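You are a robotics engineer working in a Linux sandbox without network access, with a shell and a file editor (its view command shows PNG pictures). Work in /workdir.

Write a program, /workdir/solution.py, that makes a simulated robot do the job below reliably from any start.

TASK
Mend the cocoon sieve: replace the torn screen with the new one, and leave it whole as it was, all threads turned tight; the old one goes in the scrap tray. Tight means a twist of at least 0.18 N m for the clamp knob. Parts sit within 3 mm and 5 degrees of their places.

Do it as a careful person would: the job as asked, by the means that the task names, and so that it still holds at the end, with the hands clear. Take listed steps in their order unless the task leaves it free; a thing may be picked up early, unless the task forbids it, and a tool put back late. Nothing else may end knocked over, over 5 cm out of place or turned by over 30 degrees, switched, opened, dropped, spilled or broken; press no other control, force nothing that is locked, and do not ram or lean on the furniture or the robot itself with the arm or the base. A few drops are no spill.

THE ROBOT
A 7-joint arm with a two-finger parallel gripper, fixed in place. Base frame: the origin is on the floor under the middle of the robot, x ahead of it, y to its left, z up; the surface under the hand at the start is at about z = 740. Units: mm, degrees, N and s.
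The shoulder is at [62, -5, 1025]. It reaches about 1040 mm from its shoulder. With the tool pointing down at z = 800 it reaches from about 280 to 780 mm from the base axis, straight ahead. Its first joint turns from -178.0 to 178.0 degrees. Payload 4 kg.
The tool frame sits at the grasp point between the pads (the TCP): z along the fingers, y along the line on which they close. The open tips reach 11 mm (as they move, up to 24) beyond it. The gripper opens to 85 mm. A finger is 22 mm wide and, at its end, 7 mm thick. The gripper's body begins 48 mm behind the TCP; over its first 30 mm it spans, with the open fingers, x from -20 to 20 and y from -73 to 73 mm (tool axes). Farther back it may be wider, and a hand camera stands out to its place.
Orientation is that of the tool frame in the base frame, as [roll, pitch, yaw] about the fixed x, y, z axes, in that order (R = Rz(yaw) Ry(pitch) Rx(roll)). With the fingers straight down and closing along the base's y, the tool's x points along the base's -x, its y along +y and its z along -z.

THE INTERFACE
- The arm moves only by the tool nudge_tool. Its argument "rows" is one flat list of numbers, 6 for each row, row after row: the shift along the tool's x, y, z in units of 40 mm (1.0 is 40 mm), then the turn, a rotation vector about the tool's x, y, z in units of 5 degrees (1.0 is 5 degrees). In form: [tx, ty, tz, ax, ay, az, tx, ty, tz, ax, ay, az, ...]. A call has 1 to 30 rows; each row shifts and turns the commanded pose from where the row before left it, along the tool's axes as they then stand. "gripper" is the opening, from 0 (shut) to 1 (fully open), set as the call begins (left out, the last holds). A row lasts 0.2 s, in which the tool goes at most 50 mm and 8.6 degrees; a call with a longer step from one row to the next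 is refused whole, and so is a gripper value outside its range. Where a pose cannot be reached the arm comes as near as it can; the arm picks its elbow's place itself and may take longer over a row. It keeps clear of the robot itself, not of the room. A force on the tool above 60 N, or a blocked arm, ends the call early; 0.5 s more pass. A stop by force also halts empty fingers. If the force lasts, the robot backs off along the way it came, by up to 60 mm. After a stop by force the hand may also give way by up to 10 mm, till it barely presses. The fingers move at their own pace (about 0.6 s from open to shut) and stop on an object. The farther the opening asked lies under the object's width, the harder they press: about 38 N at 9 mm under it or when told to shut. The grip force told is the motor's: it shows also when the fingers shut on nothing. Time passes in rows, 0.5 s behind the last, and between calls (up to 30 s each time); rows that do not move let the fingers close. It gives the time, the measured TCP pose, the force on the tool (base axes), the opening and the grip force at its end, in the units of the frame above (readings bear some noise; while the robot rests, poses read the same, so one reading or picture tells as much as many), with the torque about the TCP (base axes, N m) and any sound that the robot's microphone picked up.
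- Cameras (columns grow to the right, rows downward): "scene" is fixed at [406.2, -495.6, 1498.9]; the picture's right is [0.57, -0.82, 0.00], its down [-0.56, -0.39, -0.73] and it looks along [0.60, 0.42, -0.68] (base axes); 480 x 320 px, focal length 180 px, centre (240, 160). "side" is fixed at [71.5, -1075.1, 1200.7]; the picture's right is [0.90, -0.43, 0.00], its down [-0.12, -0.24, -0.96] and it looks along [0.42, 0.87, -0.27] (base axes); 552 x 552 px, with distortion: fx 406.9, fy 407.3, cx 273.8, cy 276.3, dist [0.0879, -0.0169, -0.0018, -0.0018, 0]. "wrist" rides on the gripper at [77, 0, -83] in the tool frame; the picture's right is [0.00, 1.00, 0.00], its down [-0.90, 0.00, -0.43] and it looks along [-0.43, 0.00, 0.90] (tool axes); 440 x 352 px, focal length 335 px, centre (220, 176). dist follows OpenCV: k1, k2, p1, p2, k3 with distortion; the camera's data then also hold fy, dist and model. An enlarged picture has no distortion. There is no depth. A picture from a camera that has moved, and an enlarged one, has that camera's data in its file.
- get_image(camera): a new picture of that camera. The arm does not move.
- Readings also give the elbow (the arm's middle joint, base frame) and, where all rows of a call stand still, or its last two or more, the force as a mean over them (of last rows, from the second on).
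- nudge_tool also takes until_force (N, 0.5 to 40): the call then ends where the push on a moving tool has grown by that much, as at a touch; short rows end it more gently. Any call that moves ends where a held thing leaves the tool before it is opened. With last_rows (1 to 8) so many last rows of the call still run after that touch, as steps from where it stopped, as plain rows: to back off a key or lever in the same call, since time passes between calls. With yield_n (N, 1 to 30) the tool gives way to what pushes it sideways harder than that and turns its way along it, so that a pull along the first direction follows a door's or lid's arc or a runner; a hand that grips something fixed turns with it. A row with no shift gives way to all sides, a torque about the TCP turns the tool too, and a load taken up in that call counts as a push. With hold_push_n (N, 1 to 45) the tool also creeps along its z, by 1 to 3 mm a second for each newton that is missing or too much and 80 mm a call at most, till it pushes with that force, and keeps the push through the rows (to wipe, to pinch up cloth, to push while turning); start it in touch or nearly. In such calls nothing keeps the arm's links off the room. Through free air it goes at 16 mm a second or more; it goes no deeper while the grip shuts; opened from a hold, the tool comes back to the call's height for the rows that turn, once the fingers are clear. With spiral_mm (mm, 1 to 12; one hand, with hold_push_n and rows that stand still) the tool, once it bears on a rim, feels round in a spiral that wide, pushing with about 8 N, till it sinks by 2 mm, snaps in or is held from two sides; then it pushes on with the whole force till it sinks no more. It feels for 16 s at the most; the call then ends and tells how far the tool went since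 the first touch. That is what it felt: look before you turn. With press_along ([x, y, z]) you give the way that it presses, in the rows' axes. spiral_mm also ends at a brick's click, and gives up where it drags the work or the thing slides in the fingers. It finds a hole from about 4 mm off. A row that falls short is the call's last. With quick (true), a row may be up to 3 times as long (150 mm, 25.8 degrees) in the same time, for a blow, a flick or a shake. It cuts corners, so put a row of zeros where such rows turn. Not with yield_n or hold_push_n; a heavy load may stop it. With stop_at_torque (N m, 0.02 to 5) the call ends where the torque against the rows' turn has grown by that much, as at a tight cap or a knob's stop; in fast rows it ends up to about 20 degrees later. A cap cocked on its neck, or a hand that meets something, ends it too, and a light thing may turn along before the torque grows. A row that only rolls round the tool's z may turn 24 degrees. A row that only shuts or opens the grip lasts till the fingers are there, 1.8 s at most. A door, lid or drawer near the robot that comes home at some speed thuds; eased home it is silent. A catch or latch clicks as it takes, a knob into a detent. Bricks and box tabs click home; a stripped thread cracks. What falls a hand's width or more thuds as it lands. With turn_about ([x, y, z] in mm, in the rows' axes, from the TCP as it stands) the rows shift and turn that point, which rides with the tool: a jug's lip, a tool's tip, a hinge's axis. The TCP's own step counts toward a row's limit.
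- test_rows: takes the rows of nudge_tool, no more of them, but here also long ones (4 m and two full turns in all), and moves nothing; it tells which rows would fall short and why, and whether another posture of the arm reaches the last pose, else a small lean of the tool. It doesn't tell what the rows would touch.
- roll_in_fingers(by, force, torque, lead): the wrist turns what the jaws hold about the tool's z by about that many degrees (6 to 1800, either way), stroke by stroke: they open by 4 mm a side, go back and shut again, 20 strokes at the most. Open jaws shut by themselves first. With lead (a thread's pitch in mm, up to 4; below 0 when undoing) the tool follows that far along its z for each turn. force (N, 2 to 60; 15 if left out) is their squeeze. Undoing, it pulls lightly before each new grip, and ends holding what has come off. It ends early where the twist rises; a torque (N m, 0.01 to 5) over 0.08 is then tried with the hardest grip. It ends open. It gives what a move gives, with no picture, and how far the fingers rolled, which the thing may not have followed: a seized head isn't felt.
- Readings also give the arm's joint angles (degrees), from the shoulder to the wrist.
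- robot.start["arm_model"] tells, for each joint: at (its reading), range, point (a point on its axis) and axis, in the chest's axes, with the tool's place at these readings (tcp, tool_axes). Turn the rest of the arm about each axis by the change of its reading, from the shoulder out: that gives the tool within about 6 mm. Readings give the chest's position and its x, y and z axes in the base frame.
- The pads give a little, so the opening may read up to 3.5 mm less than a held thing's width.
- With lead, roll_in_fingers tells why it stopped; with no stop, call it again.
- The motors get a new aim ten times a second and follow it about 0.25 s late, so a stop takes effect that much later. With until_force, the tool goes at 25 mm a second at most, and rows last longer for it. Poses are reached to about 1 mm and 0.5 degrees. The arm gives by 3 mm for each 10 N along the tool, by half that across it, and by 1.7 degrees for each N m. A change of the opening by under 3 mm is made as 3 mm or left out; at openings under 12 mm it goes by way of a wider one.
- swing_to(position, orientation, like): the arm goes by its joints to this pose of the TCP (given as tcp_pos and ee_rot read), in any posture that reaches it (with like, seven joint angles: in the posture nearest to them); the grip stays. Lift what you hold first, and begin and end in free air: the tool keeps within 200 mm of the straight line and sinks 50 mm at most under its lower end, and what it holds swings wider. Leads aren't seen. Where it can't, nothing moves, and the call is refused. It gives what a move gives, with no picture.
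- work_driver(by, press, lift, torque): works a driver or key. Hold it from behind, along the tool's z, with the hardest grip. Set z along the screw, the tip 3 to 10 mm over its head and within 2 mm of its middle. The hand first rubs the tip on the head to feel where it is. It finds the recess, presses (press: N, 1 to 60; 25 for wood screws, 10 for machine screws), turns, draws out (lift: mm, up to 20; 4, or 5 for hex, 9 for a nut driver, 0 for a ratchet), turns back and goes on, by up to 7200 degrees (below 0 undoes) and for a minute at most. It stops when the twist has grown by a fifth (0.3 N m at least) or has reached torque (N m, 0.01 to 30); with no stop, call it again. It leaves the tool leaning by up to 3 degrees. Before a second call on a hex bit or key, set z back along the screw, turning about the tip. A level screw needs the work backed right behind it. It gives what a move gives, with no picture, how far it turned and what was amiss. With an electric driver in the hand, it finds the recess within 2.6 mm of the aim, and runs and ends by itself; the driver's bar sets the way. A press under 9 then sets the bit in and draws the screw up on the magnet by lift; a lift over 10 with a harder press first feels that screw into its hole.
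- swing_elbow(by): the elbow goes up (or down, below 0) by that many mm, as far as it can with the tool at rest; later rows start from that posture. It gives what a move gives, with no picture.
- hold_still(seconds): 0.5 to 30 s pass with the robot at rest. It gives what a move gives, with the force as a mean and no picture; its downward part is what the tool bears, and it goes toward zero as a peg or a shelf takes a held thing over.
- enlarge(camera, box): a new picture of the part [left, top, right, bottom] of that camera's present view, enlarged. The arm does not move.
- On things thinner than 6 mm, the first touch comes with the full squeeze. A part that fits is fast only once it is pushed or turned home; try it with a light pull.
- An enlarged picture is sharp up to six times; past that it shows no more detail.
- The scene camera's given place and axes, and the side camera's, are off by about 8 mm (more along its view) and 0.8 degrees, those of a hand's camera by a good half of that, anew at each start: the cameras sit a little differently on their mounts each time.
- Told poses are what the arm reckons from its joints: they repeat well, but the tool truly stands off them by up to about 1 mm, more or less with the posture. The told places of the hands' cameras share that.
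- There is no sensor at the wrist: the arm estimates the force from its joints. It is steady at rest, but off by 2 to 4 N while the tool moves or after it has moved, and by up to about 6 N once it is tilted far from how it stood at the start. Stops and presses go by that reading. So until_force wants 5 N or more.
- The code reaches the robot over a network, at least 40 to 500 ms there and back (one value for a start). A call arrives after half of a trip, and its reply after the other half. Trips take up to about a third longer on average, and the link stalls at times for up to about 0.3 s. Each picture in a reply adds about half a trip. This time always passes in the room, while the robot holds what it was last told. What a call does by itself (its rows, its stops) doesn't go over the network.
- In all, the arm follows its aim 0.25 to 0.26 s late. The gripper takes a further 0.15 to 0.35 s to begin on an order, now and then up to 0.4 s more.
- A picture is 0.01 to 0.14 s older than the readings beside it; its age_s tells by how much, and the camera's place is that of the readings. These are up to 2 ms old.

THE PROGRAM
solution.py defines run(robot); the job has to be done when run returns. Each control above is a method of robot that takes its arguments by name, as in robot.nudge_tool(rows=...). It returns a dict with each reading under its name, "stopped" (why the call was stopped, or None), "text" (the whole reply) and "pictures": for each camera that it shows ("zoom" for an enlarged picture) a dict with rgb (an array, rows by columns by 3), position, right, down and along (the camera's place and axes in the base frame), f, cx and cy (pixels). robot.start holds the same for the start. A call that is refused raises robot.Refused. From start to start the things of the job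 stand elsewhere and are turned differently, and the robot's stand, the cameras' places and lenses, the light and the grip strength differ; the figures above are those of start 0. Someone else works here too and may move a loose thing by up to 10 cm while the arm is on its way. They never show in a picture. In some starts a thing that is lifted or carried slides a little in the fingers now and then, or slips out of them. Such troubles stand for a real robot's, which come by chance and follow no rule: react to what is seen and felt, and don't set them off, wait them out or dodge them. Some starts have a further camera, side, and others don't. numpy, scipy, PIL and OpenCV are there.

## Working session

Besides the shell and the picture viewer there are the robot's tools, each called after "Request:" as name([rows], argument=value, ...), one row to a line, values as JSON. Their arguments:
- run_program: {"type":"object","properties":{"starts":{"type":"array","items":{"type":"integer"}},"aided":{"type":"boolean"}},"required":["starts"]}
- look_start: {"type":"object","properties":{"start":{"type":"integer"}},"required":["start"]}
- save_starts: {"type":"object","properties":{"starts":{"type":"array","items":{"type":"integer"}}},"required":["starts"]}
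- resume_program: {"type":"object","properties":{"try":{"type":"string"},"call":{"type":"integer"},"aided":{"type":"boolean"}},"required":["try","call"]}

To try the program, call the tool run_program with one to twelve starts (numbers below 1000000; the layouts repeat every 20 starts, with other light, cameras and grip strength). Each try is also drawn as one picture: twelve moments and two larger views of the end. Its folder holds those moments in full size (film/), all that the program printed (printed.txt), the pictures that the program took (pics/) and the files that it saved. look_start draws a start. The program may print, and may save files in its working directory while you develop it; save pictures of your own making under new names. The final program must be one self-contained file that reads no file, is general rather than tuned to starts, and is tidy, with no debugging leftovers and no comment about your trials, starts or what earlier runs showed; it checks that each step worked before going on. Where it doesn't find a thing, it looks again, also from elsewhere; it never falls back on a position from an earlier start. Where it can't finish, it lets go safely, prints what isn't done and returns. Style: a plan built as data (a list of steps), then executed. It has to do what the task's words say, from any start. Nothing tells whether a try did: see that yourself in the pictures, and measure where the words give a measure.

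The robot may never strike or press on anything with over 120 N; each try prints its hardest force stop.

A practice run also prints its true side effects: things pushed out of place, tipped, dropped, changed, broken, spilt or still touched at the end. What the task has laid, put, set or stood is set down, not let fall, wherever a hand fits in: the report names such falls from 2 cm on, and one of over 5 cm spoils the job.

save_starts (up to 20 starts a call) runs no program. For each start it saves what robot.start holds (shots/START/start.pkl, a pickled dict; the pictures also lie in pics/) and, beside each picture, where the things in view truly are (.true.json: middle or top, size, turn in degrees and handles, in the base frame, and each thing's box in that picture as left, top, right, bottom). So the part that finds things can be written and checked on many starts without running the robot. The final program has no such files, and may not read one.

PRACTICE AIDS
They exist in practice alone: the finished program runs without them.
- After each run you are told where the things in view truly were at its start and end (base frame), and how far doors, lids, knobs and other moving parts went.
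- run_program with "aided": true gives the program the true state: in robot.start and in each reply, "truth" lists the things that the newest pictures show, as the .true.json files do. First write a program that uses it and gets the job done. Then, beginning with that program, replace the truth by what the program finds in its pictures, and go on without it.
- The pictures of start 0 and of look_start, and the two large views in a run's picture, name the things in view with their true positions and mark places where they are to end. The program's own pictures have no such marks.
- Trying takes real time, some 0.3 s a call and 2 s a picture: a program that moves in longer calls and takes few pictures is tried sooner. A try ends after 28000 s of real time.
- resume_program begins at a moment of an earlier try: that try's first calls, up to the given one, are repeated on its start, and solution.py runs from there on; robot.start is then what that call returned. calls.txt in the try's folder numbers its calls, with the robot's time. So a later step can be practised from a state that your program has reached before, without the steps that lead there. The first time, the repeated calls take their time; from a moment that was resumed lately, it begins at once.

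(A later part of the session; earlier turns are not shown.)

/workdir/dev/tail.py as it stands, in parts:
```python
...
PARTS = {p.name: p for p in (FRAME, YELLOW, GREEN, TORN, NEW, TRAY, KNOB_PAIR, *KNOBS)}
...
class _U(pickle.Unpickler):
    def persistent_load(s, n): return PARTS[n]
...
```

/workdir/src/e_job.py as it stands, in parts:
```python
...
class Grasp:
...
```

```bash
cd /workdir; cat src/e_job.py
```

```text
# ---------------------------------------------------------------- the job

PLACES = grid(np.arange(150.0, 1150.0, 3.0), np.arange(-900.0, 600.0, 3.0))
ALL_YAWS = np.arange(0.0, 180.0, 3.0)
# distance, bearing and lean of the tool for a look over the whole table, and for a second one
SURVEYS = ([(400, 22, 16), (400, -18, 16), (400, -58, 16), (640, -48, 35), (640, -20, 35), (640, 8, 35)],
           [(660, 25, 42), (700, -8, 48), (700, -38, 48), (560, -68, 32), (520, -35, 24), (500, 2, 22), (430, 42, 20)])
ON_TABLE = np.array([5, 5, 0.7, 0.1, 0.1, 3])       # how far a pose may be off, in its six ways
UNSURE = np.array([6, 6, 6, 0.5, 0.5, 3])
IN_FINGERS = np.array([6, 1, 4, 2, 6, 0.5])
CLEAR = 205.0           # height over the table at which the hand and its load pass over everything
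PITCH, STROKE, THREAD_TURNS = 1.0, 320.0, 7.5
KNOB_OPENING = 40.0


@dataclass(frozen=True, eq=False)
class Grasp:
    tool: np.ndarray        # the tool's pose in the part's frame
    thickness: float

    @property
    def opening(self):
        return self.thickness + 16


def wall_grasps(lean=0.0, along=18.0):
    """Pinches of a long wall. The camera then sees the nearer lug."""
    height = 24 * np.cos(np.radians(lean)) + 11 * np.sin(np.radians(lean)) - 13.5
    along -= 24 * np.sin(np.radians(lean))
    return [Grasp(turn("z", end) @ hand([along, side * (BODY_Y - WALL / 2), height], 0, lean), WALL)
            for end in (0, 180) for side in (-1, 1)]


def lug_grasps(lean):
    """Pinches of a lug and the short wall behind it."""
    height = 23 * np.cos(np.radians(lean)) + 11 * np.sin(np.radians(lean)) - 14
    thickness = LUG_X - BODY_X + WALL
    return [Grasp(turn("z", end) @ hand([LUG_X - thickness / 2, -side * 14 * np.sin(np.radians(lean)), height],
                                        side * 90, lean), thickness) for end in (0, 180) for side in (-1, 1)]


def knob_grasp(heading):
    return Grasp(hand([0, 0, 11.0], heading), 2 * KNOB_R)


def hand_points(opening):
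    """Points all over the outside of the gripper and its camera, in the tool's frame."""
    gap = opening / 2
    boxes = [(-11, 11, gap + 8, 0, 24), (-16, 16, gap + 26, -25, 0), (-20, 20, gap + 34, -60, -25),
             (-46, 46, 46, -220, -65), (55, 105, 25, -115, -60)]
    return np.vstack([grid(np.linspace(back, front, 3), np.linspace(-side, side, 5), np.linspace(top, end, 4))
                      .reshape(-1, 3) for back, front, side, top, end in boxes])


def footprint(pose, half, margin):
    local = carry(inv(pose), np.dstack([PLACES, np.zeros(PLACES.shape[:2])]))
    return (abs(local[..., 0]) < half[0] + margin) & (abs(local[..., 1]) < half[1] + margin)


def around(pose, radius, cell=2.0):
    """Places for a search near a pose, and which of them lie within the radius."""
    axis = np.arange(-radius - 170, radius + 170, cell)
    places = grid(pose[0, 3] + axis, pose[1, 3] + axis)
    return places, norm(places - pose[:2, 3], axis=-1) <= radius


def same_way(pose, like):
    """The parts look the same end for end: of the two poses, the one that is turned like the other."""
    return pose @ turn("z", 180) if pose[:3, 0] @ like[:3, 0] < 0 else pose


class Job:
    """What is known of the table, and the steps of the repair."""

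    def __init__(self, robot):
        self.robot, self.arm, self.eye = robot, Arm(robot), Eye()
        self.table = TABLE
        self.pan = None             # the pan's pose, at the height of the table
        self.stack = list(SCREENS)
        self.loose = {}             # the poses of what lies on the table
        self.bare = None            # where the table showed bare
        self.held = self.grasp = self.in_hand = None
        self.survey_views = []

    # ---- looking

    def look(self):
        return View(self.eye, self.robot.get_image(camera="wrist")["pictures"]["wrist"], self.arm.opening)

    def travel(self, goal, **options):
        self.arm.travel(goal, self.table + CLEAR, **options)

    def survey(self, stations):
        views = []
        if abs(self.arm.polar(self.arm.pose[:3, 3])[1] - stations[0][1]) > 45:
            stations = stations[2::-1] + stations[:2:-1]
        for distance, bearing, lean in stations:
            self.travel(hand(self.arm.point(distance, bearing, self.table + 410), bearing, lean), gripper=1.0)
            views.append(self.look())
        return views

    def map_table(self):
        """Mark where the table is bare: even, of its own colour, and all of a piece."""
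        colours, known = self.eye.plan_view(self.survey_views, View.colours, PLACES, self.table)
        colours = cv2.GaussianBlur(colours.astype(np.float32), (0, 0), 1.0)
        light = np.maximum(colours.mean(-1), 0.01)
        even = norm(np.gradient(light), axis=0) < 0.06
        grey = np.ptp(colours, axis=-1) < 0.16 * light
        bare = (known & even & grey & (light > 0.6) & (light < 1.35)).astype(np.uint8)
        _, pieces, sizes, _ = cv2.connectedComponentsWithStats(bare, connectivity=4)
        self.bare = pieces == 1 + np.argmax(sizes[1:, cv2.CC_STAT_AREA])

    def find_things(self):
        wanted = {KNOB_PAIR: self.seat_height(FRAME) + KNOB_PAIR.height, NEW: NEW.height, TRAY: TRAY.height}
        for stations in SURVEYS:
            self.survey_views += self.survey(stations)
            rgb, known = self.eye.plan_view(self.survey_views, lambda view: view.rgb, PLACES, self.table)
            near = abs(norm(PLACES - self.arm.point(500, -20, 0)[:2], axis=-1)) < 280
            self.eye.table_colour = np.median(rgb[known & near], 0).astype(np.float32)
            found = {part: self.eye.spot(part, self.survey_views, self.table + height, PLACES, ALL_YAWS)
                     for part, height in wanted.items()}
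            missing = [part.name for part, (_, score) in found.items() if score < 0.5]
            if not missing:
                break
        else:
            raise Trouble("not found: " + ", ".join(missing))
        self.loose = {part: pose for part, (pose, _) in found.items()}
        self.place_pan(self.loose.pop(KNOB_PAIR))
        self.map_table()

    def place_pan(self, pose):
        pose = flat(*pose[:2, 3], self.table, yaw_of(pose))
        self.pan = pose if self.pan is None else same_way(pose, self.pan)

    def seat_height(self, part):
        """Height over the table of a part's top face in the finished sieve."""
        level = SCREENS.index(TORN if part is NEW else part)
        return PAN_TOP + sum(one.height for one in SCREENS[:level + 1])

    def seat(self, part):
        if part in KNOBS:
            return self.pan @ shift(STUD_X * (1 - 2 * KNOBS.index(part)), 0, self.seat_height(FRAME) + part.height)
        return self.pan @ shift(0, 0, self.seat_height(part))

    def sight(self, part, views, guess, radius, give=ON_TABLE):
        """The part's pose if it shows within the radius of the guess, else None."""
        places, allowed = around(guess, radius)
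        yaws = [0] if part in KNOBS else ALL_YAWS if radius > 40 else yaw_of(guess) + np.arange(-12, 13, 3)
        pose, _ = self.eye.spot(part, views, guess[2, 3], places, yaws, allowed)
        pose, agreement = self.eye.fit(part, views, pose, give)
        return same_way(pose, guess) if agreement > 0.55 else None

    def touch_table(self):
        """Feel how high the table is."""
        tool = self.find_room(KNOBS[0], knob_grasp(self.arm.polar(self.pan[:3, 3])[1]), self.pan)[1]
        tool[2, 3] = self.table + tip_reach(0)
        self.travel(shift(0, 0, 25) @ tool, gripper=0.0)
        if not self.arm.feel(shift(0, 0, 4) @ tool, step=4) and not self.arm.feel(shift(0, 0, -25) @ tool, step=1):
            raise Trouble("the table was not felt")
        rise = self.arm.pose[2, 3] - tool[2, 3]
        self.table += rise
        self.pan = shift(0, 0, rise) @ self.pan
        self.loose = {part: shift(0, 0, rise) @ pose for part, pose in self.loose.items()}

    def calibrate(self):
        """Look at the sieve from four sides to learn how the camera sits on the hand."""
        views, poses = [], []
        bearing = self.arm.polar(self.pan[:3, 3])[1]
        for roll, height in ((-135, 150), (-45, 105), (45, 150), (135, 105)):
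            top = self.seat(FRAME)
            tool = hand(top[:3, 3] + [0, 0, height], bearing + roll) @ shift(0.4 * height - 50)
            self.travel(self.arm.raised(tool, 0), gripper=1.0)
            view = self.look()
            if (pose := self.sight(FRAME, [view], top, 30, UNSURE)) is not None:
                views.append(view)
                poses.append(pose)
        if len(views) < 3:
            raise Trouble("the clamp frame does not show")
        self.place_pan(self.eye.calibrate(views, poses, self.seat(FRAME)[2, 3]))
        for view in self.survey_views:
            view.mask_fingers()
        self.map_table()

    # ---- choosing

    def strain(self, tool, opening, at_sieve=False):
        """How awkward a pose of the hand is; infinite if it is out of reach or would hit something."""
        spare, roll = self.arm.spare_reach(tool), abs(self.arm.wrist_roll(tool))
        if spare < 8 or roll > 150:
            return np.inf
        if not at_sieve:
            points = carry(inv(self.pan) @ tool, hand_points(opening))
            if np.all(abs(points) < [PLATE_X + 12, PLATE_Y + 12, STUD_TOP + 15], axis=1).any():
                return np.inf
        return max(0, 90 - spare) + max(0, roll - 80) / 2

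    def find_room(self, part, grasp, near):
        """A bare place to lay a part down, close to a pose. Returns the part's pose and the tool's."""
        free = self.bare & ~footprint(self.pan, (PLATE_X, PLATE_Y), 15)
        for other, pose in self.loose.items():
            if other is not part:
                free &= ~footprint(pose, other.half, 10)
        axis = np.arange(-150.0, 151.0, 3.0)
        square = np.dstack([grid(axis, axis), np.zeros((len(axis), len(axis)))])
        choices = []
        for yaw in yaw_of(near) + np.arange(-180, 180, 15):
            shape = np.all(abs(carry(turn("z", -yaw), square))[..., :2] < np.add(part.half, (12, 22)), -1)
            blocked = cv2.filter2D((~free).astype(np.float32), -1, shape.astype(np.float32))
            for place in PLACES[::4, ::4][blocked[::4, ::4] < 0.5]:
                choices.append((norm(place - near[:2, 3]) + abs(wrap(yaw - yaw_of(near))), *place, yaw))
        best = np.inf, None
        for cost, x, y, yaw in sorted(choices):
            if cost > best[0]:
                break
            pose = flat(x, y, self.table + part.height, yaw)
            cost += 3 * self.strain(pose @ grasp.tool, grasp.opening)
            if cost < best[0]:
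                best = cost, pose
        if best[1] is None:
            raise Trouble(f"there is no room for the {part.name}")
        return best[1], best[1] @ grasp.tool

    # ---- handling

    def close_on(self, part, grasp, pose):
        """From above the part, reach down and grip it."""
        tool = pose @ grasp.tool
        self.arm.go(shift(0, 0, 20) @ tool, step=25)
        if self.arm.feel(tool) > 3:
            raise Trouble(f"the fingers met something on the way to the {part.name}")
        if abs(self.arm.grip(0) - grasp.thickness) > 4:
            raise Trouble(f"the fingers missed the {part.name}")
        self.held, self.grasp, self.in_hand = part, grasp, inv(grasp.tool)

    def check_hold(self):
        """See how the part now sits in the fingers."""
        part = self.held
        if abs(self.arm.opening - self.grasp.thickness) > 4:
            self.held = None
            raise Trouble(f"the {part.name} slipped out of the fingers")
        view = self.look()
        give = np.array([3, 3, 3, 0, 0, 0.]) if part in KNOBS else IN_FINGERS
        pose, agreement = self.eye.fit(part, [view], view.tool @ self.in_hand, give, (16, 8, 4, 2, 1.5))
        self.in_hand = inv(view.tool) @ pose
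        return agreement

    def let_go(self):
        self.arm.grip(self.grasp.opening)
        self.held = None
        self.arm.go(shift(0, 0, 30) @ self.arm.pose, step=15)

    def set_down(self, pose):
        """Lower the held part to this pose, till what is under it takes its weight."""
        self.travel(shift(0, 0, 30) @ pose @ inv(self.in_hand))
        self.check_hold()
        tool = pose @ inv(self.in_hand)
        if self.arm.feel(shift(0, 0, 3) @ tool, step=4) > 2:
            raise Trouble(f"something is in the way of the {self.held.name}")
        self.arm.feel(shift(0, 0, -1) @ tool, step=1, force=5)
        self.let_go()

    def park(self, part):
        pose, _ = self.find_room(part, self.grasp, self.arm.pose @ self.in_hand)
        self.set_down(pose)
        self.loose[part] = pose

    def take_off(self, part):
        """Lift the top screen, or the frame, off the studs."""
        grasp = min(wall_grasps(), key=lambda one: self.strain(self.seat(part) @ one.tool, one.opening, True))
        self.travel(self.arm.raised(shift(0, 0, 60) @ self.seat(part) @ grasp.tool, self.table + 185),
                    gripper=grasp.opening / 85)
        pose = self.sight(part, [self.look()], self.seat(part), 20)
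        if pose is None:
            raise Trouble(f"the {part.name} does not show on the sieve")
        self.place_pan(pose)
        self.close_on(part, grasp, pose)
        self.check_hold()
        rise = STUD_TOP + part.height - self.seat_height(part) + 6
        if self.arm.feel(shift(0, 0, rise) @ self.arm.pose, step=5, force=8):
            raise Trouble(f"the {part.name} sticks on the studs")
        self.stack.remove(part)
        self.check_hold()

    def scrap(self, part):
        tray = self.loose[TRAY]
        poses = [tray @ shift(0, 0, TRAY_FLOOR + part.height - TRAY.height) @ turn("z", end)
                 @ shift(0, -8 * np.sign(self.grasp.tool[1, 3])) for end in (0, 180)]
        self.set_down(min(poses, key=lambda pose: self.strain(pose @ self.grasp.tool, self.grasp.opening)))

    def unscrew(self, knob):
        seat = self.seat(knob)
        grasp = knob_grasp(self.arm.polar(seat[:3, 3])[1] - STROKE / 2 - yaw_of(seat))
        self.travel(shift(0, 0, 40) @ seat @ grasp.tool, gripper=grasp.opening / 85)
        pose = self.sight(knob, [self.look()], seat, 20)
        if pose is None:
            raise Trouble(f"the {knob.name} does not show")
        self.close_on(knob, grasp, shift(*(pose - seat)[:3, 3]) @ seat)
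        rise = PITCH * STROKE / 360
        for stroke in range(int(np.ceil(THREAD_TURNS * 360 / STROKE))):
            if stroke:
                self.arm.grip(KNOB_OPENING)
                self.arm.roll(STROKE)
                self.arm.grip(0)
            self.arm.roll(-STROKE, -rise)
        if self.arm.feel(shift(0, 0, 15) @ self.arm.pose, step=2):
            raise Trouble(f"the {knob.name} does not come off")
        self.check_hold()


PLAN = [
    (Job.find_things,), (Job.touch_table,), (Job.calibrate,),
    (Job.unscrew, KNOBS[0]), (Job.park, KNOBS[0]), (Job.unscrew, KNOBS[1]), (Job.park, KNOBS[1]),
    (Job.take_off, FRAME), (Job.park, FRAME), (Job.take_off, YELLOW), (Job.park, YELLOW),
    (Job.take_off, GREEN), (Job.park, GREEN), (Job.take_off, TORN), (Job.scrap, TORN),
]
```

```bash
cd /workdir; cat dev/tail.py dev/build.py dev/x1.py dev/show.py
```

```text
# ================= development harness
import pickle, time as _time, traceback, base64, zlib, sys as _sys
np.set_printoptions(precision=2, suppress=True, linewidth=250)
PARTS = {p.name: p for p in (FRAME, YELLOW, GREEN, TORN, NEW, TRAY, KNOB_PAIR, *KNOBS)}
class _P(pickle.Pickler):
    def persistent_id(s, o):
        return o.name if isinstance(o, Part) else None
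class _U(pickle.Unpickler):
    def persistent_load(s, n): return PARTS[n]
def _dump(o):
    import io; f = io.BytesIO(); _P(f).dump(o); return zlib.compress(f.getvalue())
def _load(b):
    import io; return _U(io.BytesIO(zlib.decompress(b))).load()
LOG = []
def log(*a):
    LOG.append(' '.join(str(x) for x in a))
def _callers():
    f = _sys._getframe(2); out = []
    while f:
        if isinstance(f.f_locals.get('self'), Job): out.append(f.f_code.co_name)
        f = f.f_back
    return '<'.join(out[:4])
class Spy:
    def __init__(s, robot):
        s._r = robot; s.start = robot.start; s.Refused = robot.Refused; s.n = 0; s.meta = []; s.truth = {}; s.job = None
    def __getattr__(s, name):
        def call(**kw):
            r = getattr(s._r, name)(**kw); s.n += 1
            k = dict(kw)
            if 'rows' in k:
                rows = np.reshape(k.pop('rows'), (-1, 6)); k['n'] = len(rows); k['sum'] = (rows.sum(0) * [40, 40, 40, 5, 5, 5]).round(1).tolist()
            if 'gripper' in k: k['gripper'] = round(float(k['gripper']) * 85)
            k = {a: (round(float(b), 2) if isinstance(b, (float, np.floating)) else b) for a, b in k.items()}
            if r.get('pictures'):
                j = s.job
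                s.meta.append(dict(n=s.n, tag=_callers(), kw=kw, opening=j.arm.opening, truth=r.get('truth'), held=j.held.name if j.held else None, in_hand=j.in_hand, pan=j.pan, table=j.table, mount=j.eye.mount, colour=j.eye.table_colour, stack=[p.name for p in j.stack], loose={p.name: v for p, v in j.loose.items()}))
                tr = []
                for t in r.get('truth') or []:
                    if 'centre' in t and any(w in t['name'] for w in ('screen', 'clamp', 'pan', 'tray')):
                        v = (t['name'], *t['centre'], t['yaw'], t.get('tilt'))
                        if v not in s.truth: s.truth[v] = 1; tr.append(' '.join(str(x) for x in v))
                log(f'#{s.n} pic{len(s.meta) - 1}', _callers(), k if name != 'get_image' else '', ('TRUTH ' + '; '.join(tr)) if tr else '')
            elif 'tcp_pos' in r:
                extra = [x[:160] for x in r['text'].split('\n') if not x.startswith(('time', 'tcp_pos', 'ee_rot', 'force:', 'moment', 'width', 'grasp_f', 'joint', 'elbow', 'chest', 'mean force', 'stopped in row'))]
                log(f'#{s.n} t{r["time"]}', _callers(), name if name != 'nudge_tool' else '', k, r['tcp_pos'], r['ee_rot'], 'F', r['force'], 'M', r['moment'], 'w', r['width'], 'J', [round(x) for x in r['joint angles']], ('STOP ' + r['stopped'][:90]) if r['stopped'] else '', extra or '')
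            else: log(f'#{s.n}', name, k, r['text'][:300])
            return r
        return call
def _wrap(cls, name, fmt):
    f = getattr(cls, name)
    def g(self, *a, **k):
        r = f(self, *a, **k); log('     ', name, fmt(self, a, r)); return r
    g.__name__ = name
    setattr(cls, name, g)
def _pp(p): return 'None' if p is None else f'{p[:3, 3]} yaw {yaw_of(p):.2f} tilt {change_of(inv(flat(0, 0, 0, yaw_of(p))) @ p)[3:5]}'
_wrap(Eye, 'fit', lambda s, a, r: f'{a[0].name} {_pp(r[0])} q {r[1]:.2f}')
_wrap(Eye, 'spot', lambda s, a, r: f'{a[0].name} {_pp(r[0])} s {r[1]:.2f}')
_wrap(Eye, 'calibrate', lambda s, a, r: f'{_pp(r)} mount {change_of(inv(MOUNT) @ s.mount)}')
_wrap(Job, 'check_hold', lambda s, a, r: f'slid {change_of(s.grasp.tool @ s.in_hand)}')
SKIP = ('robot', 'arm', 'eye', 'survey_views')
def _state(job): return _dump(({k: v for k, v in vars(job).items() if k not in SKIP}, vars(job.eye)))
def _finish(spy, states):
    open('log.txt', 'w').write('\n'.join(LOG) + '\n')
    pickle.dump(dict(meta=spy.meta, states=states), open('meta.pkl', 'wb'))
def run(robot):
    spy = Spy(robot); job = spy.job = Job(spy); states = {}; first = 0
    if RESUME:
        first, blob = RESUME; a, b = _load(base64.b64decode(blob)); vars(job).update(a); vars(job.eye).update(b)
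    try:
        if 'experiment' in globals(): return experiment(job, first)
        for i, (step, *args) in enumerate(PLAN):
            if i < first: continue
            if i >= LAST: break
            states[i] = (spy.n, _state(job)); log(f'==== step {i} after call {spy.n}', step.__name__, [getattr(a, 'name', a) for a in args])
            if hasattr(job, 'attempt'): job.attempt(step, *args)
            else: step(job, *args)
            states[i + 1] = (spy.n, _state(job))
            if 'after' in globals(): after(job, i)
        print('DONE')
    except Exception as e:
        log(traceback.format_exc()); print('FAILED', repr(e)[:200])
    finally:
        _finish(spy, states)
import sys,glob,pickle,base64,argparse
ap=argparse.ArgumentParser();ap.add_argument('--resume');ap.add_argument('--step',type=int);ap.add_argument('--last',type=int,default=999);ap.add_argument('--extra');ap.add_argument('--final',action='store_true')
a=ap.parse_args()
src=''.join(open(f).read() for f in sorted(glob.glob('/workdir/src/*.py')))
if not a.final:
    res=None
    if a.resume:
        n,blob=pickle.load(open(f'/workdir/runs/{a.resume}/meta.pkl','rb'))['states'][a.step]
        res=(a.step,base64.b64encode(blob).decode());print('resume at call (within that try)',n)
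    src+=f'\nRESUME={res!r}\nLAST={a.last}\n'+open('/workdir/dev/tail.py').read()
    if a.extra: src+=open(a.extra).read()
open('/workdir/solution.py','w').write(src);compile(src,'solution.py','exec')
def after(job,i):
    step,*args=PLAN[i]
    if step.__name__=='take_off':
        # pictures of the pan past the held part
        t=job.arm.pose; side=np.sign((inv(t)@job.pan)[1,3])
        job.travel(job.arm.raised(t@shift(-15,side*125,0),job.table+CLEAR)); job.look()
        job.travel(job.arm.raised(t@shift(-15,side*125,0),job.table+CLEAR+50)); job.look()
        if args[0] in (TORN,YELLOW):
            job.travel(job.arm.raised(t@shift(10,side*100,0),job.table+CLEAR)); v=job.look()
            for sx in (-1,1):
                u=v.project(carry(job.pan,[sx*93,0,128])).round()
                if 40<u[0]<400 and 32<u[1]<320: job.robot.enlarge(camera='wrist',box=[int(u[0]-40),int(u[1]-32),int(u[0]+40),int(u[1]+32)])
    if step.__name__=='scrap':
        job.look()
        for h in (0,90):
            job.travel(hand(job.pan[:3,3]+[0,0,260],yaw_of(job.pan)+h+(0 if abs(wrap(yaw_of(job.pan)+h))<120 else 180)),gripper=1.0); job.look()
        if 'side' in job.robot.start['pictures']: job.robot.get_image(camera='side')
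import sys,pickle,numpy as np,cv2
def sheet(ims,cols,out,scale=1):
    H=max(i.shape[0] for i in ims);W=max(i.shape[1] for i in ims)
    ims=[cv2.copyMakeBorder(i,0,H-i.shape[0],0,W-i.shape[1],cv2.BORDER_CONSTANT) for i in ims]
    while len(ims)%cols: ims.append(ims[0]*0)
    m=np.vstack([np.hstack(ims[i:i+cols]) for i in range(0,len(ims),cols)])
    if scale!=1: m=cv2.resize(m,None,fx=scale,fy=scale,interpolation=cv2.INTER_AREA if scale<1 else cv2.INTER_CUBIC)
    cv2.imwrite(out,m)
def label(im,t):
    im=np.ascontiguousarray(im); cv2.putText(im,t,(3,14),0,0.5,(0,255,255),1); return im
if __name__=='__main__':
    S=pickle.load(open(sys.argv[1]+'/shots.pkl','rb'))
    idx=eval(sys.argv[2]) if len(sys.argv)>2 else range(len(S))
    sheet([label(S[i]['pic']['rgb'][...,::-1].copy(),f"{i} {S[i]['tag']}") for i in idx],int(sys.argv[3]) if len(sys.argv)>3 else 4,'/workdir/v.png',float(sys.argv[4]) if len(sys.argv)>4 else 1)
```

```bash
cd /workdir; python3 - <<'E'
s=open('dev/tail.py').read()
s=s.replace("""        return o.name if isinstance(o, Part) else None""","""        return o.name if isinstance(o, Part) else ('G', o.tool.tolist(), float(o.thickness)) if isinstance(o, Grasp) else None""")
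s=s.replace("""    def persistent_load(s, n): return PARTS[n]""","""    def persistent_load(s, n): return PARTS[n] if isinstance(n, str) else Grasp(np.array(n[1]), n[2])""")
open('dev/tail.py','w').write(s)
E
sed -n 24,140p runs/007_start5/log.txt | cut -c1-260 | tail -n 62
```

```text
#23 pic9 look<calibrate  
      spot clamp frame [ 462.  -115.   865.8] yaw 9.00 tilt [0. 0.] s 0.57
      fit clamp frame [ 461.81 -116.32  861.76] yaw 7.78 tilt [-0.17 -0.05] q 0.84
      calibrate [ 460.15 -118.71  865.78] yaw 7.70 tilt [0. 0.] mount [-2.65  3.54 -3.14  0.17  0.01  0.07]
==== step 3 after call 23 unscrew ['first clamp knob']
#24 t54.4 travel<unscrew  {'gripper': 44, 'n': 30, 'sum': [28.8, -5.8, 21.3, 0.3, 0.1, 235.2]} [536.3, -111.8, 949.9] [-180.0, 0.0, -117.3] F [-2.7, -3.0, -0.1] M [0.17, -0.44, 0.1] w 44.0 J [-2, 30, 18, 86, -10, 66, -96]  
#25 t56.6 travel<unscrew  {'gripper': 44, 'n': 8, 'sum': [-15.8, -5.7, 18.0, 0.0, 0.0, 54.9]} [552.9, -106.6, 931.1] [-179.8, 0.0, -172.4] F [-1.5, -0.2, 0.8] M [-0.02, -0.17, 0.08] w 44.0 J [6, 34, 30, 86, -18, 66, -145]  
#26 pic10 look<unscrew  
      spot first clamp knob [ 552.32 -106.25  880.8 ] yaw 0.00 tilt [0. 0.] s 0.92
      fit first clamp knob [ 551.94 -106.5   881.49] yaw 0.00 tilt [ 0. -0.] q 1.00
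#27 t57.5 close_on<unscrew  {'n': 1, 'sum': [0.9, 0.3, 18.6, -0.2, 0.0, -0.2]} [552.0, -105.7, 913.4] [179.9, -0.2, -171.8] F [-1.9, -1.5, 1.5] M [0.16, -0.23, 0.05] w 44.0 J [6, 35, 30, 87, -18, 63, -144]  
#28 t59.5 close_on<unscrew  {'until_force': 6.0, 'n': 7, 'sum': [0.1, -0.8, 20.9, 0.1, -0.2, 0.4]} [552.0, -106.4, 892.1] [179.5, 0.1, -172.3] F [-1.7, -1.2, 0.8] M [0.08, -0.33, 0.13] w 44.0 J [5, 36, 29, 89, -20, 60, -143]  
#29 t60.8 close_on<unscrew  {'gripper': 0, 'n': 1, 'sum': [0.0, 0.0, 0.0, 0.0, 0.0, 0.0]} [551.9, -106.6, 892.0] [179.7, 0.4, -172.3] F [-3.5, -0.5, 1.3] M [-0.06, -0.57, 0.1] w 28.1 J [5, 36, 29, 89, -20, 60, -143]  
#30 t66.1 unscrew  {'n': 14, 'sum': [0.0, 0.0, -0.9, 0.0, 0.0, -320.0]} [552.1, -106.3, 893.3] [179.9, 0.1, 147.6] F [-1.4, -0.3, -0.2] M [-0.1, -0.05, 0.08] w 28.1 J [-49, 60, -78, 86, 59, 82, 115]  
#31 t67.3 unscrew  {'gripper': 40, 'n': 1, 'sum': [0.0, 0.0, 0.0, 0.0, 0.0, 0.0]} [552.1, -106.3, 893.4] [179.9, 0.1, 147.5] F [-0.7, -0.8, -1.0] M [0.02, -0.06, 0.03] w 40.3 J [-49, 60, -78, 86, 59, 82, 115]  
#32 t72.4 unscrew  {'n': 14, 'sum': [0.0, 0.0, 0.0, 0.0, 0.0, 320.0]} [551.9, -106.2, 893.1] [-179.9, 0.3, -172.7] F [-2.6, -1.9, -0.3] M [0.14, -0.35, 0.13] w 40.3 J [27, 55, 78, 90, -54, 80, -117]  
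#33 t73.7 unscrew  {'gripper': 0, 'n': 1, 'sum': [0.0, 0.0, 0.0, 0.0, 0.0, 0.0]} [552.0, -106.8, 893.0] [179.9, 0.0, -172.7] F [0.1, -2.3, 0.4] M [-0.13, -0.05, 0.09] w 27.8 J [26, 55, 78, 90, -54, 80, -117]  
#34 t78.8 unscrew  {'n': 14, 'sum': [0.0, 0.0, -0.9, 0.0, 0.0, -320.0]} [552.1, -105.6, 894.1] [179.9, 0.2, 147.6] F [-0.7, -1.5, -0.5] M [0.16, -0.17, 0.17] w 27.4 J [-48, 56, -72, 87, 54, 77, 118]  
#35 t79.8 unscrew  {'gripper': 40, 'n': 1, 'sum': [0.0, 0.0, 0.0, 0.0, 0.0, 0.0]} [551.5, -106.8, 894.3] [179.9, 0.2, 147.6] F [-0.8, -1.5, 0.8] M [0.03, -0.03, 0.19] w 40.0 J [-48, 56, -72, 87, 54, 77, 118]  
#36 t84.8 unscrew  {'n': 14, 'sum': [0.0, 0.0, 0.0, 0.0, 0.0, 320.0]} [551.9, -106.0, 894.1] [-179.9, 0.2, -172.8] F [-2.7, 0.1, -1.1] M [-0.12, -0.2, 0.1] w 40.0 J [26, 54, 76, 90, -53, 79, -118]  
#37 t86.1 unscrew  {'gripper': 0, 'n': 1, 'sum': [0.0, 0.0, 0.0, 0.0, 0.0, 0.0]} [551.8, -106.2, 894.0] [-179.9, 0.2, -172.7] F [-2.2, -1.5, 0.2] M [0.08, -0.2, 0.05] w 27.8 J [26, 54, 76, 90, -53, 79, -118]  
#38 t91.1 unscrew  {'n': 14, 'sum': [0.0, 0.0, -0.9, 0.0, 0.0, -320.0]} [552.5, -106.8, 895.2] [179.8, 0.1, 147.8] F [-0.9, -0.2, -0.5] M [0.05, -0.13, 0.02] w 27.8 J [-49, 60, -79, 86, 59, 82, 115]  
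#39 t92.1 unscrew  {'gripper': 40, 'n': 1, 'sum': [0.0, 0.0, 0.0, 0.0, 0.0, 0.0]} [551.7, -106.5, 895.1] [179.8, 0.1, 147.8] F [-1.4, -0.7, 0.8] M [-0.02, -0.11, 0.07] w 40.0 J [-49, 60, -79, 87, 59, 82, 115]  
#40 t97.2 unscrew  {'n': 14, 'sum': [0.0, 0.0, 0.0, 0.0, 0.0, 320.0]} [552.2, -106.2, 894.7] [179.9, 0.3, -172.5] F [-2.6, -2.2, 0.1] M [0.16, -0.3, 0.06] w 40.0 J [26, 52, 74, 90, -52, 78, -118]  
#41 t98.3 unscrew  {'gripper': 0, 'n': 1, 'sum': [0.0, 0.0, 0.0, 0.0, 0.0, 0.0]} [552.0, -107.3, 894.9] [179.9, 0.3, -172.5] F [-1.4, -3.7, 0.8] M [-0.01, -0.24, -0.01] w 28.1 J [26, 52, 74, 90, -51, 77, -118]  
#42 t103.4 unscrew  {'n': 14, 'sum': [0.0, 0.0, -0.9, 0.0, 0.0, -320.0]} [552.4, -105.5, 895.8] [179.9, 0.2, 147.6] F [0.3, -1.0, -0.8] M [0.19, -0.51, 0.01] w 28.1 J [-48, 56, -73, 86, 54, 78, 118]  
#43 t104.5 unscrew  {'gripper': 40, 'n': 1, 'sum': [0.0, 0.0, 0.0, 0.0, 0.0, 0.0]} [551.8, -106.4, 896.3] [179.9, 0.1, 147.6] F [-0.2, -1.2, -1.2] M [0.1, -0.11, 0.05] w 40.3 J [-48, 56, -73, 86, 54, 78, 118]  
#44 t109.7 unscrew  {'n': 14, 'sum': [0.0, 0.0, 0.0, 0.0, 0.0, 320.0]} [551.6, -106.4, 896.0] [179.9, 0.1, -172.6] F [-1.0, -1.1, 0.4] M [0.03, -0.09, 0.14] w 40.3 J [26, 52, 74, 90, -51, 78, -119]  
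#45 t110.9 unscrew  {'gripper': 0, 'n': 1, 'sum': [0.0, 0.0, 0.0, 0.0, 0.0, 0.0]} [551.5, -106.2, 896.1] [179.8, 0.1, -172.5] F [-0.5, -0.4, -1.0] M [0.1, 0.01, 0.17] w 27.8 J [26, 52, 74, 90, -51, 78, -119]  
#46 t115.8 unscrew  {'n': 14, 'sum': [0.0, 0.0, -0.9, 0.0, 0.0, -320.0]} [552.0, -106.3, 897.2] [179.8, 0.3, 147.8] F [-3.9, 0.8, 1.1] M [-0.08, -0.36, 0.1] w 27.4 J [-48, 57, -75, 87, 56, 79, 117]  
#47 t117.0 unscrew  {'gripper': 40, 'n': 1, 'sum': [0.0, 0.0, 0.0, 0.0, 0.0, 0.0]} [552.1, -106.4, 897.2] [179.8, -0.2, 147.8] F [-2.5, 1.1, 0.0] M [-0.23, -0.31, 0.06] w 40.3 J [-48, 57, -75, 86, 55, 80, 118]  
#48 t122.0 unscrew  {'n': 14, 'sum': [0.0, 0.0, 0.0, 0.0, 0.0, 320.0]} [551.7, -106.1, 897.7] [180.0, 0.3, -172.7] F [-2.5, 0.2, -1.1] M [-0.15, -0.38, 0.12] w 40.3 J [27, 54, 77, 90, -53, 80, -117]  
#49 t123.2 unscrew  {'gripper': 0, 'n': 1, 'sum': [0.0, 0.0, 0.0, 0.0, 0.0, 0.0]} [552.3, -107.3, 896.6] [-179.9, 0.3, -172.6] F [-2.0, -3.3, 1.2] M [-0.09, -0.43, 0.16] w 27.8 J [26, 54, 77, 90, -53, 79, -117]  
#50 t128.2 unscrew  {'n': 14, 'sum': [0.0, 0.0, -0.9, 0.0, 0.0, -320.0]} [552.7, -105.8, 897.7] [179.7, 0.3, 147.6] F [1.6, -1.0, -0.2] M [0.05, -0.31, 0.06] w 27.8 J [-48, 57, -75, 86, 56, 79, 117]  
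#51 t129.3 unscrew  {'gripper': 40, 'n': 1, 'sum': [0.0, 0.0, 0.0, 0.0, 0.0, 0.0]} [551.9, -106.4, 897.6] [179.7, 0.2, 147.6] F [-2.1, -1.6, 0.2] M [0.11, -0.43, 0.06] w 40.3 J [-48, 57, -75, 86, 56, 79, 117]  
#52 t134.4 unscrew  {'n': 14, 'sum': [0.0, 0.0, 0.0, 0.0, 0.0, 320.0]} [551.7, -106.3, 897.9] [180.0, 0.4, -172.5] F [-3.4, -1.3, -1.0] M [0.08, -0.54, 0.24] w 40.3 J [26, 52, 75, 90, -52, 78, -118]  
#53 t135.5 unscrew  {'gripper': 0, 'n': 1, 'sum': [0.0, 0.0, 0.0, 0.0, 0.0, 0.0]} [551.6, -106.1, 897.5] [179.9, 0.3, -172.3] F [-2.6, -1.7, 0.2] M [0.17, -0.4, 0.23] w 28.1 J [26, 52, 75, 90, -52, 78, -118]  
#54 t140.6 unscrew  {'n': 14, 'sum': [0.0, 0.0, -0.9, 0.0, 0.0, -320.0]} [551.9, -105.9, 899.4] [179.5, 0.2, 147.6] F [-1.3, 1.4, -0.7] M [0.23, -0.3, 0.23] w 28.1 J [-48, 54, -71, 86, 52, 76, 120]  
#55 t141.8 unscrew  {'gripper': 40, 'n': 1, 'sum': [0.0, 0.0, 0.0, 0.0, 0.0, 0.0]} [551.6, -106.9, 898.2] [-180.0, 0.1, 147.6] F [-0.5, -0.8, -0.9] M [0.13, -0.12, 0.16] w 39.6 J [-47, 54, -71, 86, 52, 77, 120]  
#56 t146.9 unscrew  {'n': 14, 'sum': [0.0, 0.0, 0.0, 0.0, 0.0, 320.0]} [551.8, -106.4, 898.0] [180.0, -0.1, -172.6] F [-1.4, -0.8, 0.7] M [0.07, -0.15, 0.08] w 39.6 J [27, 55, 79, 89, -55, 82, -116]  
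#57 t148.0 unscrew  {'gripper': 0, 'n': 1, 'sum': [0.0, 0.0, 0.0, 0.0, 0.0, 0.0]} [551.7, -106.5, 897.9] [179.6, 0.2, -172.6] F [-2.5, -1.1, 0.7] M [0.14, -0.29, 0.09] w 27.4 J [27, 55, 79, 89, -55, 82, -116]  
#58 t153.1 unscrew  {'n': 14, 'sum': [0.0, 0.0, -0.9, 0.0, 0.0, -320.0]} [551.9, -106.7, 899.7] [179.5, 0.0, 147.5] F [-1.3, 1.2, 1.3] M [-0.04, -0.29, -0.03] w 27.4 J [-49, 58, -78, 86, 57, 81, 116]  
#59 t154.2 unscrew  {'gripper': 40, 'n': 1, 'sum': [0.0, 0.0, 0.0, 0.0, 0.0, 0.0]} [551.9, -106.7, 899.4] [179.5, 0.0, 147.5] F [-2.6, -0.2, 1.0] M [-0.03, -0.3, -0.03] w 40.0 J [-49, 58, -78, 86, 57, 81, 116]  
#60 t159.2 unscrew  {'n': 14, 'sum': [0.0, 0.0, 0.0, 0.0, 0.0, 320.0]} [552.6, -106.2, 899.3] [179.9, 0.4, -172.5] F [-1.9, 0.0, -1.5] M [0.02, -0.26, 0.16] w 40.0 J [27, 54, 78, 90, -54, 80, -117]  
#61 t160.4 unscrew  {'gripper': 0, 'n': 1, 'sum': [0.0, 0.0, 0.0, 0.0, 0.0, 0.0]} [552.2, -106.7, 899.7] [179.9, 0.4, -172.4] F [-0.8, -1.9, 0.6] M [0.13, -0.19, 0.17] w 27.8 J [27, 54, 78, 90, -54, 80, -117]  
#62 t165.4 unscrew  {'n': 14, 'sum': [0.0, 0.0, -0.9, 0.0, 0.0, -320.0]} [552.2, -106.7, 900.2] [179.5, -0.1, 147.7] F [-1.4, -0.7, 0.7] M [-0.04, -0.32, 0.02] w 27.8 J [-48, 55, -71, 86, 52, 77, 120]  
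#63 t167.6 unscrew  {'until_force': 6.0, 'n': 8, 'sum': [0.0, 0.1, -15.0, 0.0, 0.0, 0.0]} [552.5, -106.4, 915.6] [179.6, -0.1, 147.5] F [-0.8, -0.6, -3.0] M [0.09, -0.18, 0.09] w 27.8 J [-48, 53, -72, 85, 51, 79, 120]  
#64 pic11 look<check_hold<g<unscrew  TRUTH sieve pan 461.0 -119.0 809.0 -172.0 0; green screen 461.0 -119.0 817.0 -172.0 0; yellow screen 461.0 -119.0 839.0 -172.0 0; clamp frame 461.0 -119.0 858.0 -172.0 0; clamp knob 553.0 -107.0 895.0 -175.0 1; clamp knob 3
      fit first clamp knob [ 553.55 -107.19  901.63] yaw -32.56 tilt [0.36 0.09] q 0.17
      check_hold slid [ 1.56 -0.28 -3.06 -0.    0.    0.  ]
Traceback (most recent call last):
  File "solution.py", line 868, in run
    states[i + 1] = (spy.n, _state(job))
                            ~~~~~~^^^^^
  File "solution.py", line 852, in _state
    def _state(job): return _dump(({k: v for k, v in vars(job).items() if k not in SKIP}, vars(job.eye)))
                            ~~~~~^^^^^^^^^^^^^^^^^^^^^^^^^^^^^^^^^^^^^^^^^^^^^^^^^^^^^^^^^^^^^^^^^^^^^^^^
  File "solution.py", line 802, in _dump
    import io; f = io.BytesIO(); _P(f).dump(o); return zlib.compress(f.getvalue())
                                 ~~~~~~~~~~^^^
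_pickle.PicklingError: Can't pickle <class '<run_path>.Grasp'>: import of module '<run_path>' failed
```

```bash
cd /workdir; python3 dev/build.py --extra dev/x1.py
```

```text
(no output)
```

Request:
run_program(starts=[0,5,9,18], aided=true)

```text
start 0: the program ran to its end; ended at 434 s after 201 calls; force stops 0; side effects: none; picture: runs/008_start0/film.png
truly, at the start (base frame, mm): sieve pan middle [373.0, 46.0, 809.0], turned -151.0 degrees; new screen middle [642.0, -361.0, 751.0], turned -86.0 degrees; green screen middle [373.0, 46.0, 817.0], turned -151.0 degrees; yellow screen middle [373.0, 46.0, 839.0], turned -151.0 degrees; clamp frame middle [373.0, 46.0, 858.0], turned -151.0 degrees; clamp knob middle [454.0, 92.0, 873.0], turned -151.0 degrees; clamp knob middle [292.0, 1.0, 873.0], turned -151.0 degrees; torn screen middle [373.0, 46.0, 795.0], turned -151.0 degrees; scrap tray top [626.0, 6.0, 744.0], turned -99.0 degrees
truly, at the end (base frame, mm): sieve pan middle [372.0, 46.0, 809.0], turned -151.0 degrees; new screen middle [642.0, -361.0, 751.0], turned -86.0 degrees; green screen middle [438.0, -277.0, 751.0], turned -151.0 degrees; yellow screen middle [378.0, -144.0, 751.0], turned -151.0 degrees; clamp frame middle [366.0, 252.0, 748.0], turned -136.0 degrees; clamp knob middle [510.0, 165.0, 747.0], turned 134.0 degrees; clamp knob middle [258.0, 157.0, 747.0], turned 167.0 degrees; torn screen middle [619.0, 10.0, 755.0], turned -99.0 degrees; scrap tray top [626.0, 6.0, 744.0], turned -99.0 degrees; scrap tray middle [626.0, 6.0, 757.0], turned -99.0 degrees
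DONE

start 5: the program ran to its end; ended at 193 s after 73 calls; force stops 0; side effects: none; picture: runs/008_start5/film.png
truly, at the start (base frame, mm): sieve pan middle [460.0, -119.0, 809.0], turned -172.0 degrees; new screen middle [693.0, -477.0, 751.0], turned -91.0 degrees; green screen middle [460.0, -119.0, 817.0], turned -172.0 degrees; yellow screen middle [460.0, -119.0, 839.0], turned -172.0 degrees; clamp frame middle [460.0, -119.0, 858.0], turned -172.0 degrees; clamp knob middle [552.0, -107.0, 873.0], turned -172.0 degrees; clamp knob middle [368.0, -132.0, 873.0], turned -172.0 degrees; torn screen middle [460.0, -119.0, 795.0], turned -172.0 degrees; scrap tray top [683.0, -14.0, 744.0], turned -89.0 degrees; scrap tray middle [683.0, -14.0, 757.0], turned -89.0 degrees
truly, at the end (base frame, mm): sieve pan middle [461.0, -119.0, 809.0], turned -172.0 degrees; new screen middle [693.0, -477.0, 751.0], turned -91.0 degrees; green screen middle [461.0, -119.0, 817.0], turned -172.0 degrees; yellow screen middle [461.0, -119.0, 839.0], turned -172.0 degrees; clamp frame middle [461.0, -119.0, 858.0], turned -172.0 degrees; clamp knob middle [546.0, 23.0, 747.0], turned 122.0 degrees; clamp knob middle [369.0, -132.0, 873.0], turned -172.0 degrees; torn screen middle [461.0, -119.0, 795.0], turned -172.0 degrees; scrap tray top [683.0, -14.0, 744.0], turned -89.0 degrees; scrap tray middle [683.0, -14.0, 757.0], turned -89.0 degrees
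FAILED Trouble('the second clamp knob does not show')

start 9: the program ran to its end; ended at 440 s after 202 calls; force stops 0; side effects: none; picture: runs/008_start9/film.png
truly, at the start (base frame, mm): sieve pan middle [438.0, 37.0, 809.0], turned -144.0 degrees; new screen middle [724.0, -408.0, 751.0], turned -93.0 degrees; green screen middle [438.0, 37.0, 817.0], turned -144.0 degrees; yellow screen middle [438.0, 37.0, 839.0], turned -144.0 degrees; clamp frame middle [438.0, 37.0, 858.0], turned -144.0 degrees; clamp knob middle [513.0, 92.0, 873.0], turned -144.0 degrees; clamp knob middle [363.0, -18.0, 873.0], turned -144.0 degrees; torn screen middle [438.0, 37.0, 795.0], turned -144.0 degrees; scrap tray top [710.0, 148.0, 744.0], turned -86.0 degrees
truly, at the end (base frame, mm): sieve pan middle [437.0, 37.0, 809.0], turned -144.0 degrees; new screen middle [724.0, -408.0, 751.0], turned -93.0 degrees; green screen middle [391.0, -290.0, 751.0], turned -144.0 degrees; yellow screen middle [547.0, -109.0, 751.0], turned -144.0 degrees; clamp frame middle [378.0, 262.0, 748.0], turned -144.0 degrees; clamp knob middle [570.0, 168.0, 747.0], turned -159.0 degrees; clamp knob middle [355.0, -121.0, 747.0], turned -51.0 degrees; torn screen middle [714.0, 154.0, 755.0], turned 93.0 degrees; scrap tray top [710.0, 148.0, 744.0], turned -86.0 degrees; scrap tray middle [710.0, 148.0, 757.0], turned -86.0 degrees
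DONE

start 18: the program ran to its end; ended at 412 s after 201 calls; force stops 0; side effects: none; picture: runs/008_start18/film.png
truly, at the start (base frame, mm): sieve pan middle [386.0, -256.0, 809.0], turned -128.0 degrees; new screen middle [718.0, -476.0, 751.0], turned -83.0 degrees; green screen middle [386.0, -256.0, 817.0], turned -128.0 degrees; yellow screen middle [386.0, -256.0, 839.0], turned -128.0 degrees; clamp frame middle [386.0, -256.0, 858.0], turned -128.0 degrees; clamp knob middle [443.0, -182.0, 873.0], turned -128.0 degrees; clamp knob middle [329.0, -330.0, 873.0], turned -128.0 degrees; torn screen middle [386.0, -256.0, 795.0], turned -128.0 degrees; scrap tray top [686.0, 3.0, 744.0], turned -106.0 degrees; scrap tray middle [686.0, 3.0, 757.0], turned -106.0 degrees
truly, at the end (base frame, mm): sieve pan middle [387.0, -256.0, 809.0], turned -128.0 degrees; new screen middle [718.0, -476.0, 751.0], turned -83.0 degrees; green screen middle [499.0, -577.0, 751.0], turned -158.0 degrees; yellow screen middle [355.0, 0.0, 751.0], turned -83.0 degrees; clamp frame middle [522.0, -360.0, 748.0], turned -127.0 degrees; clamp knob middle [498.0, -108.0, 747.0], turned 171.0 degrees; clamp knob middle [332.0, -443.0, 747.0], turned 145.0 degrees; torn screen middle [689.0, -3.0, 755.0], turned -108.0 degrees; scrap tray top [686.0, 3.0, 744.0], turned -106.0 degrees
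DONE
```

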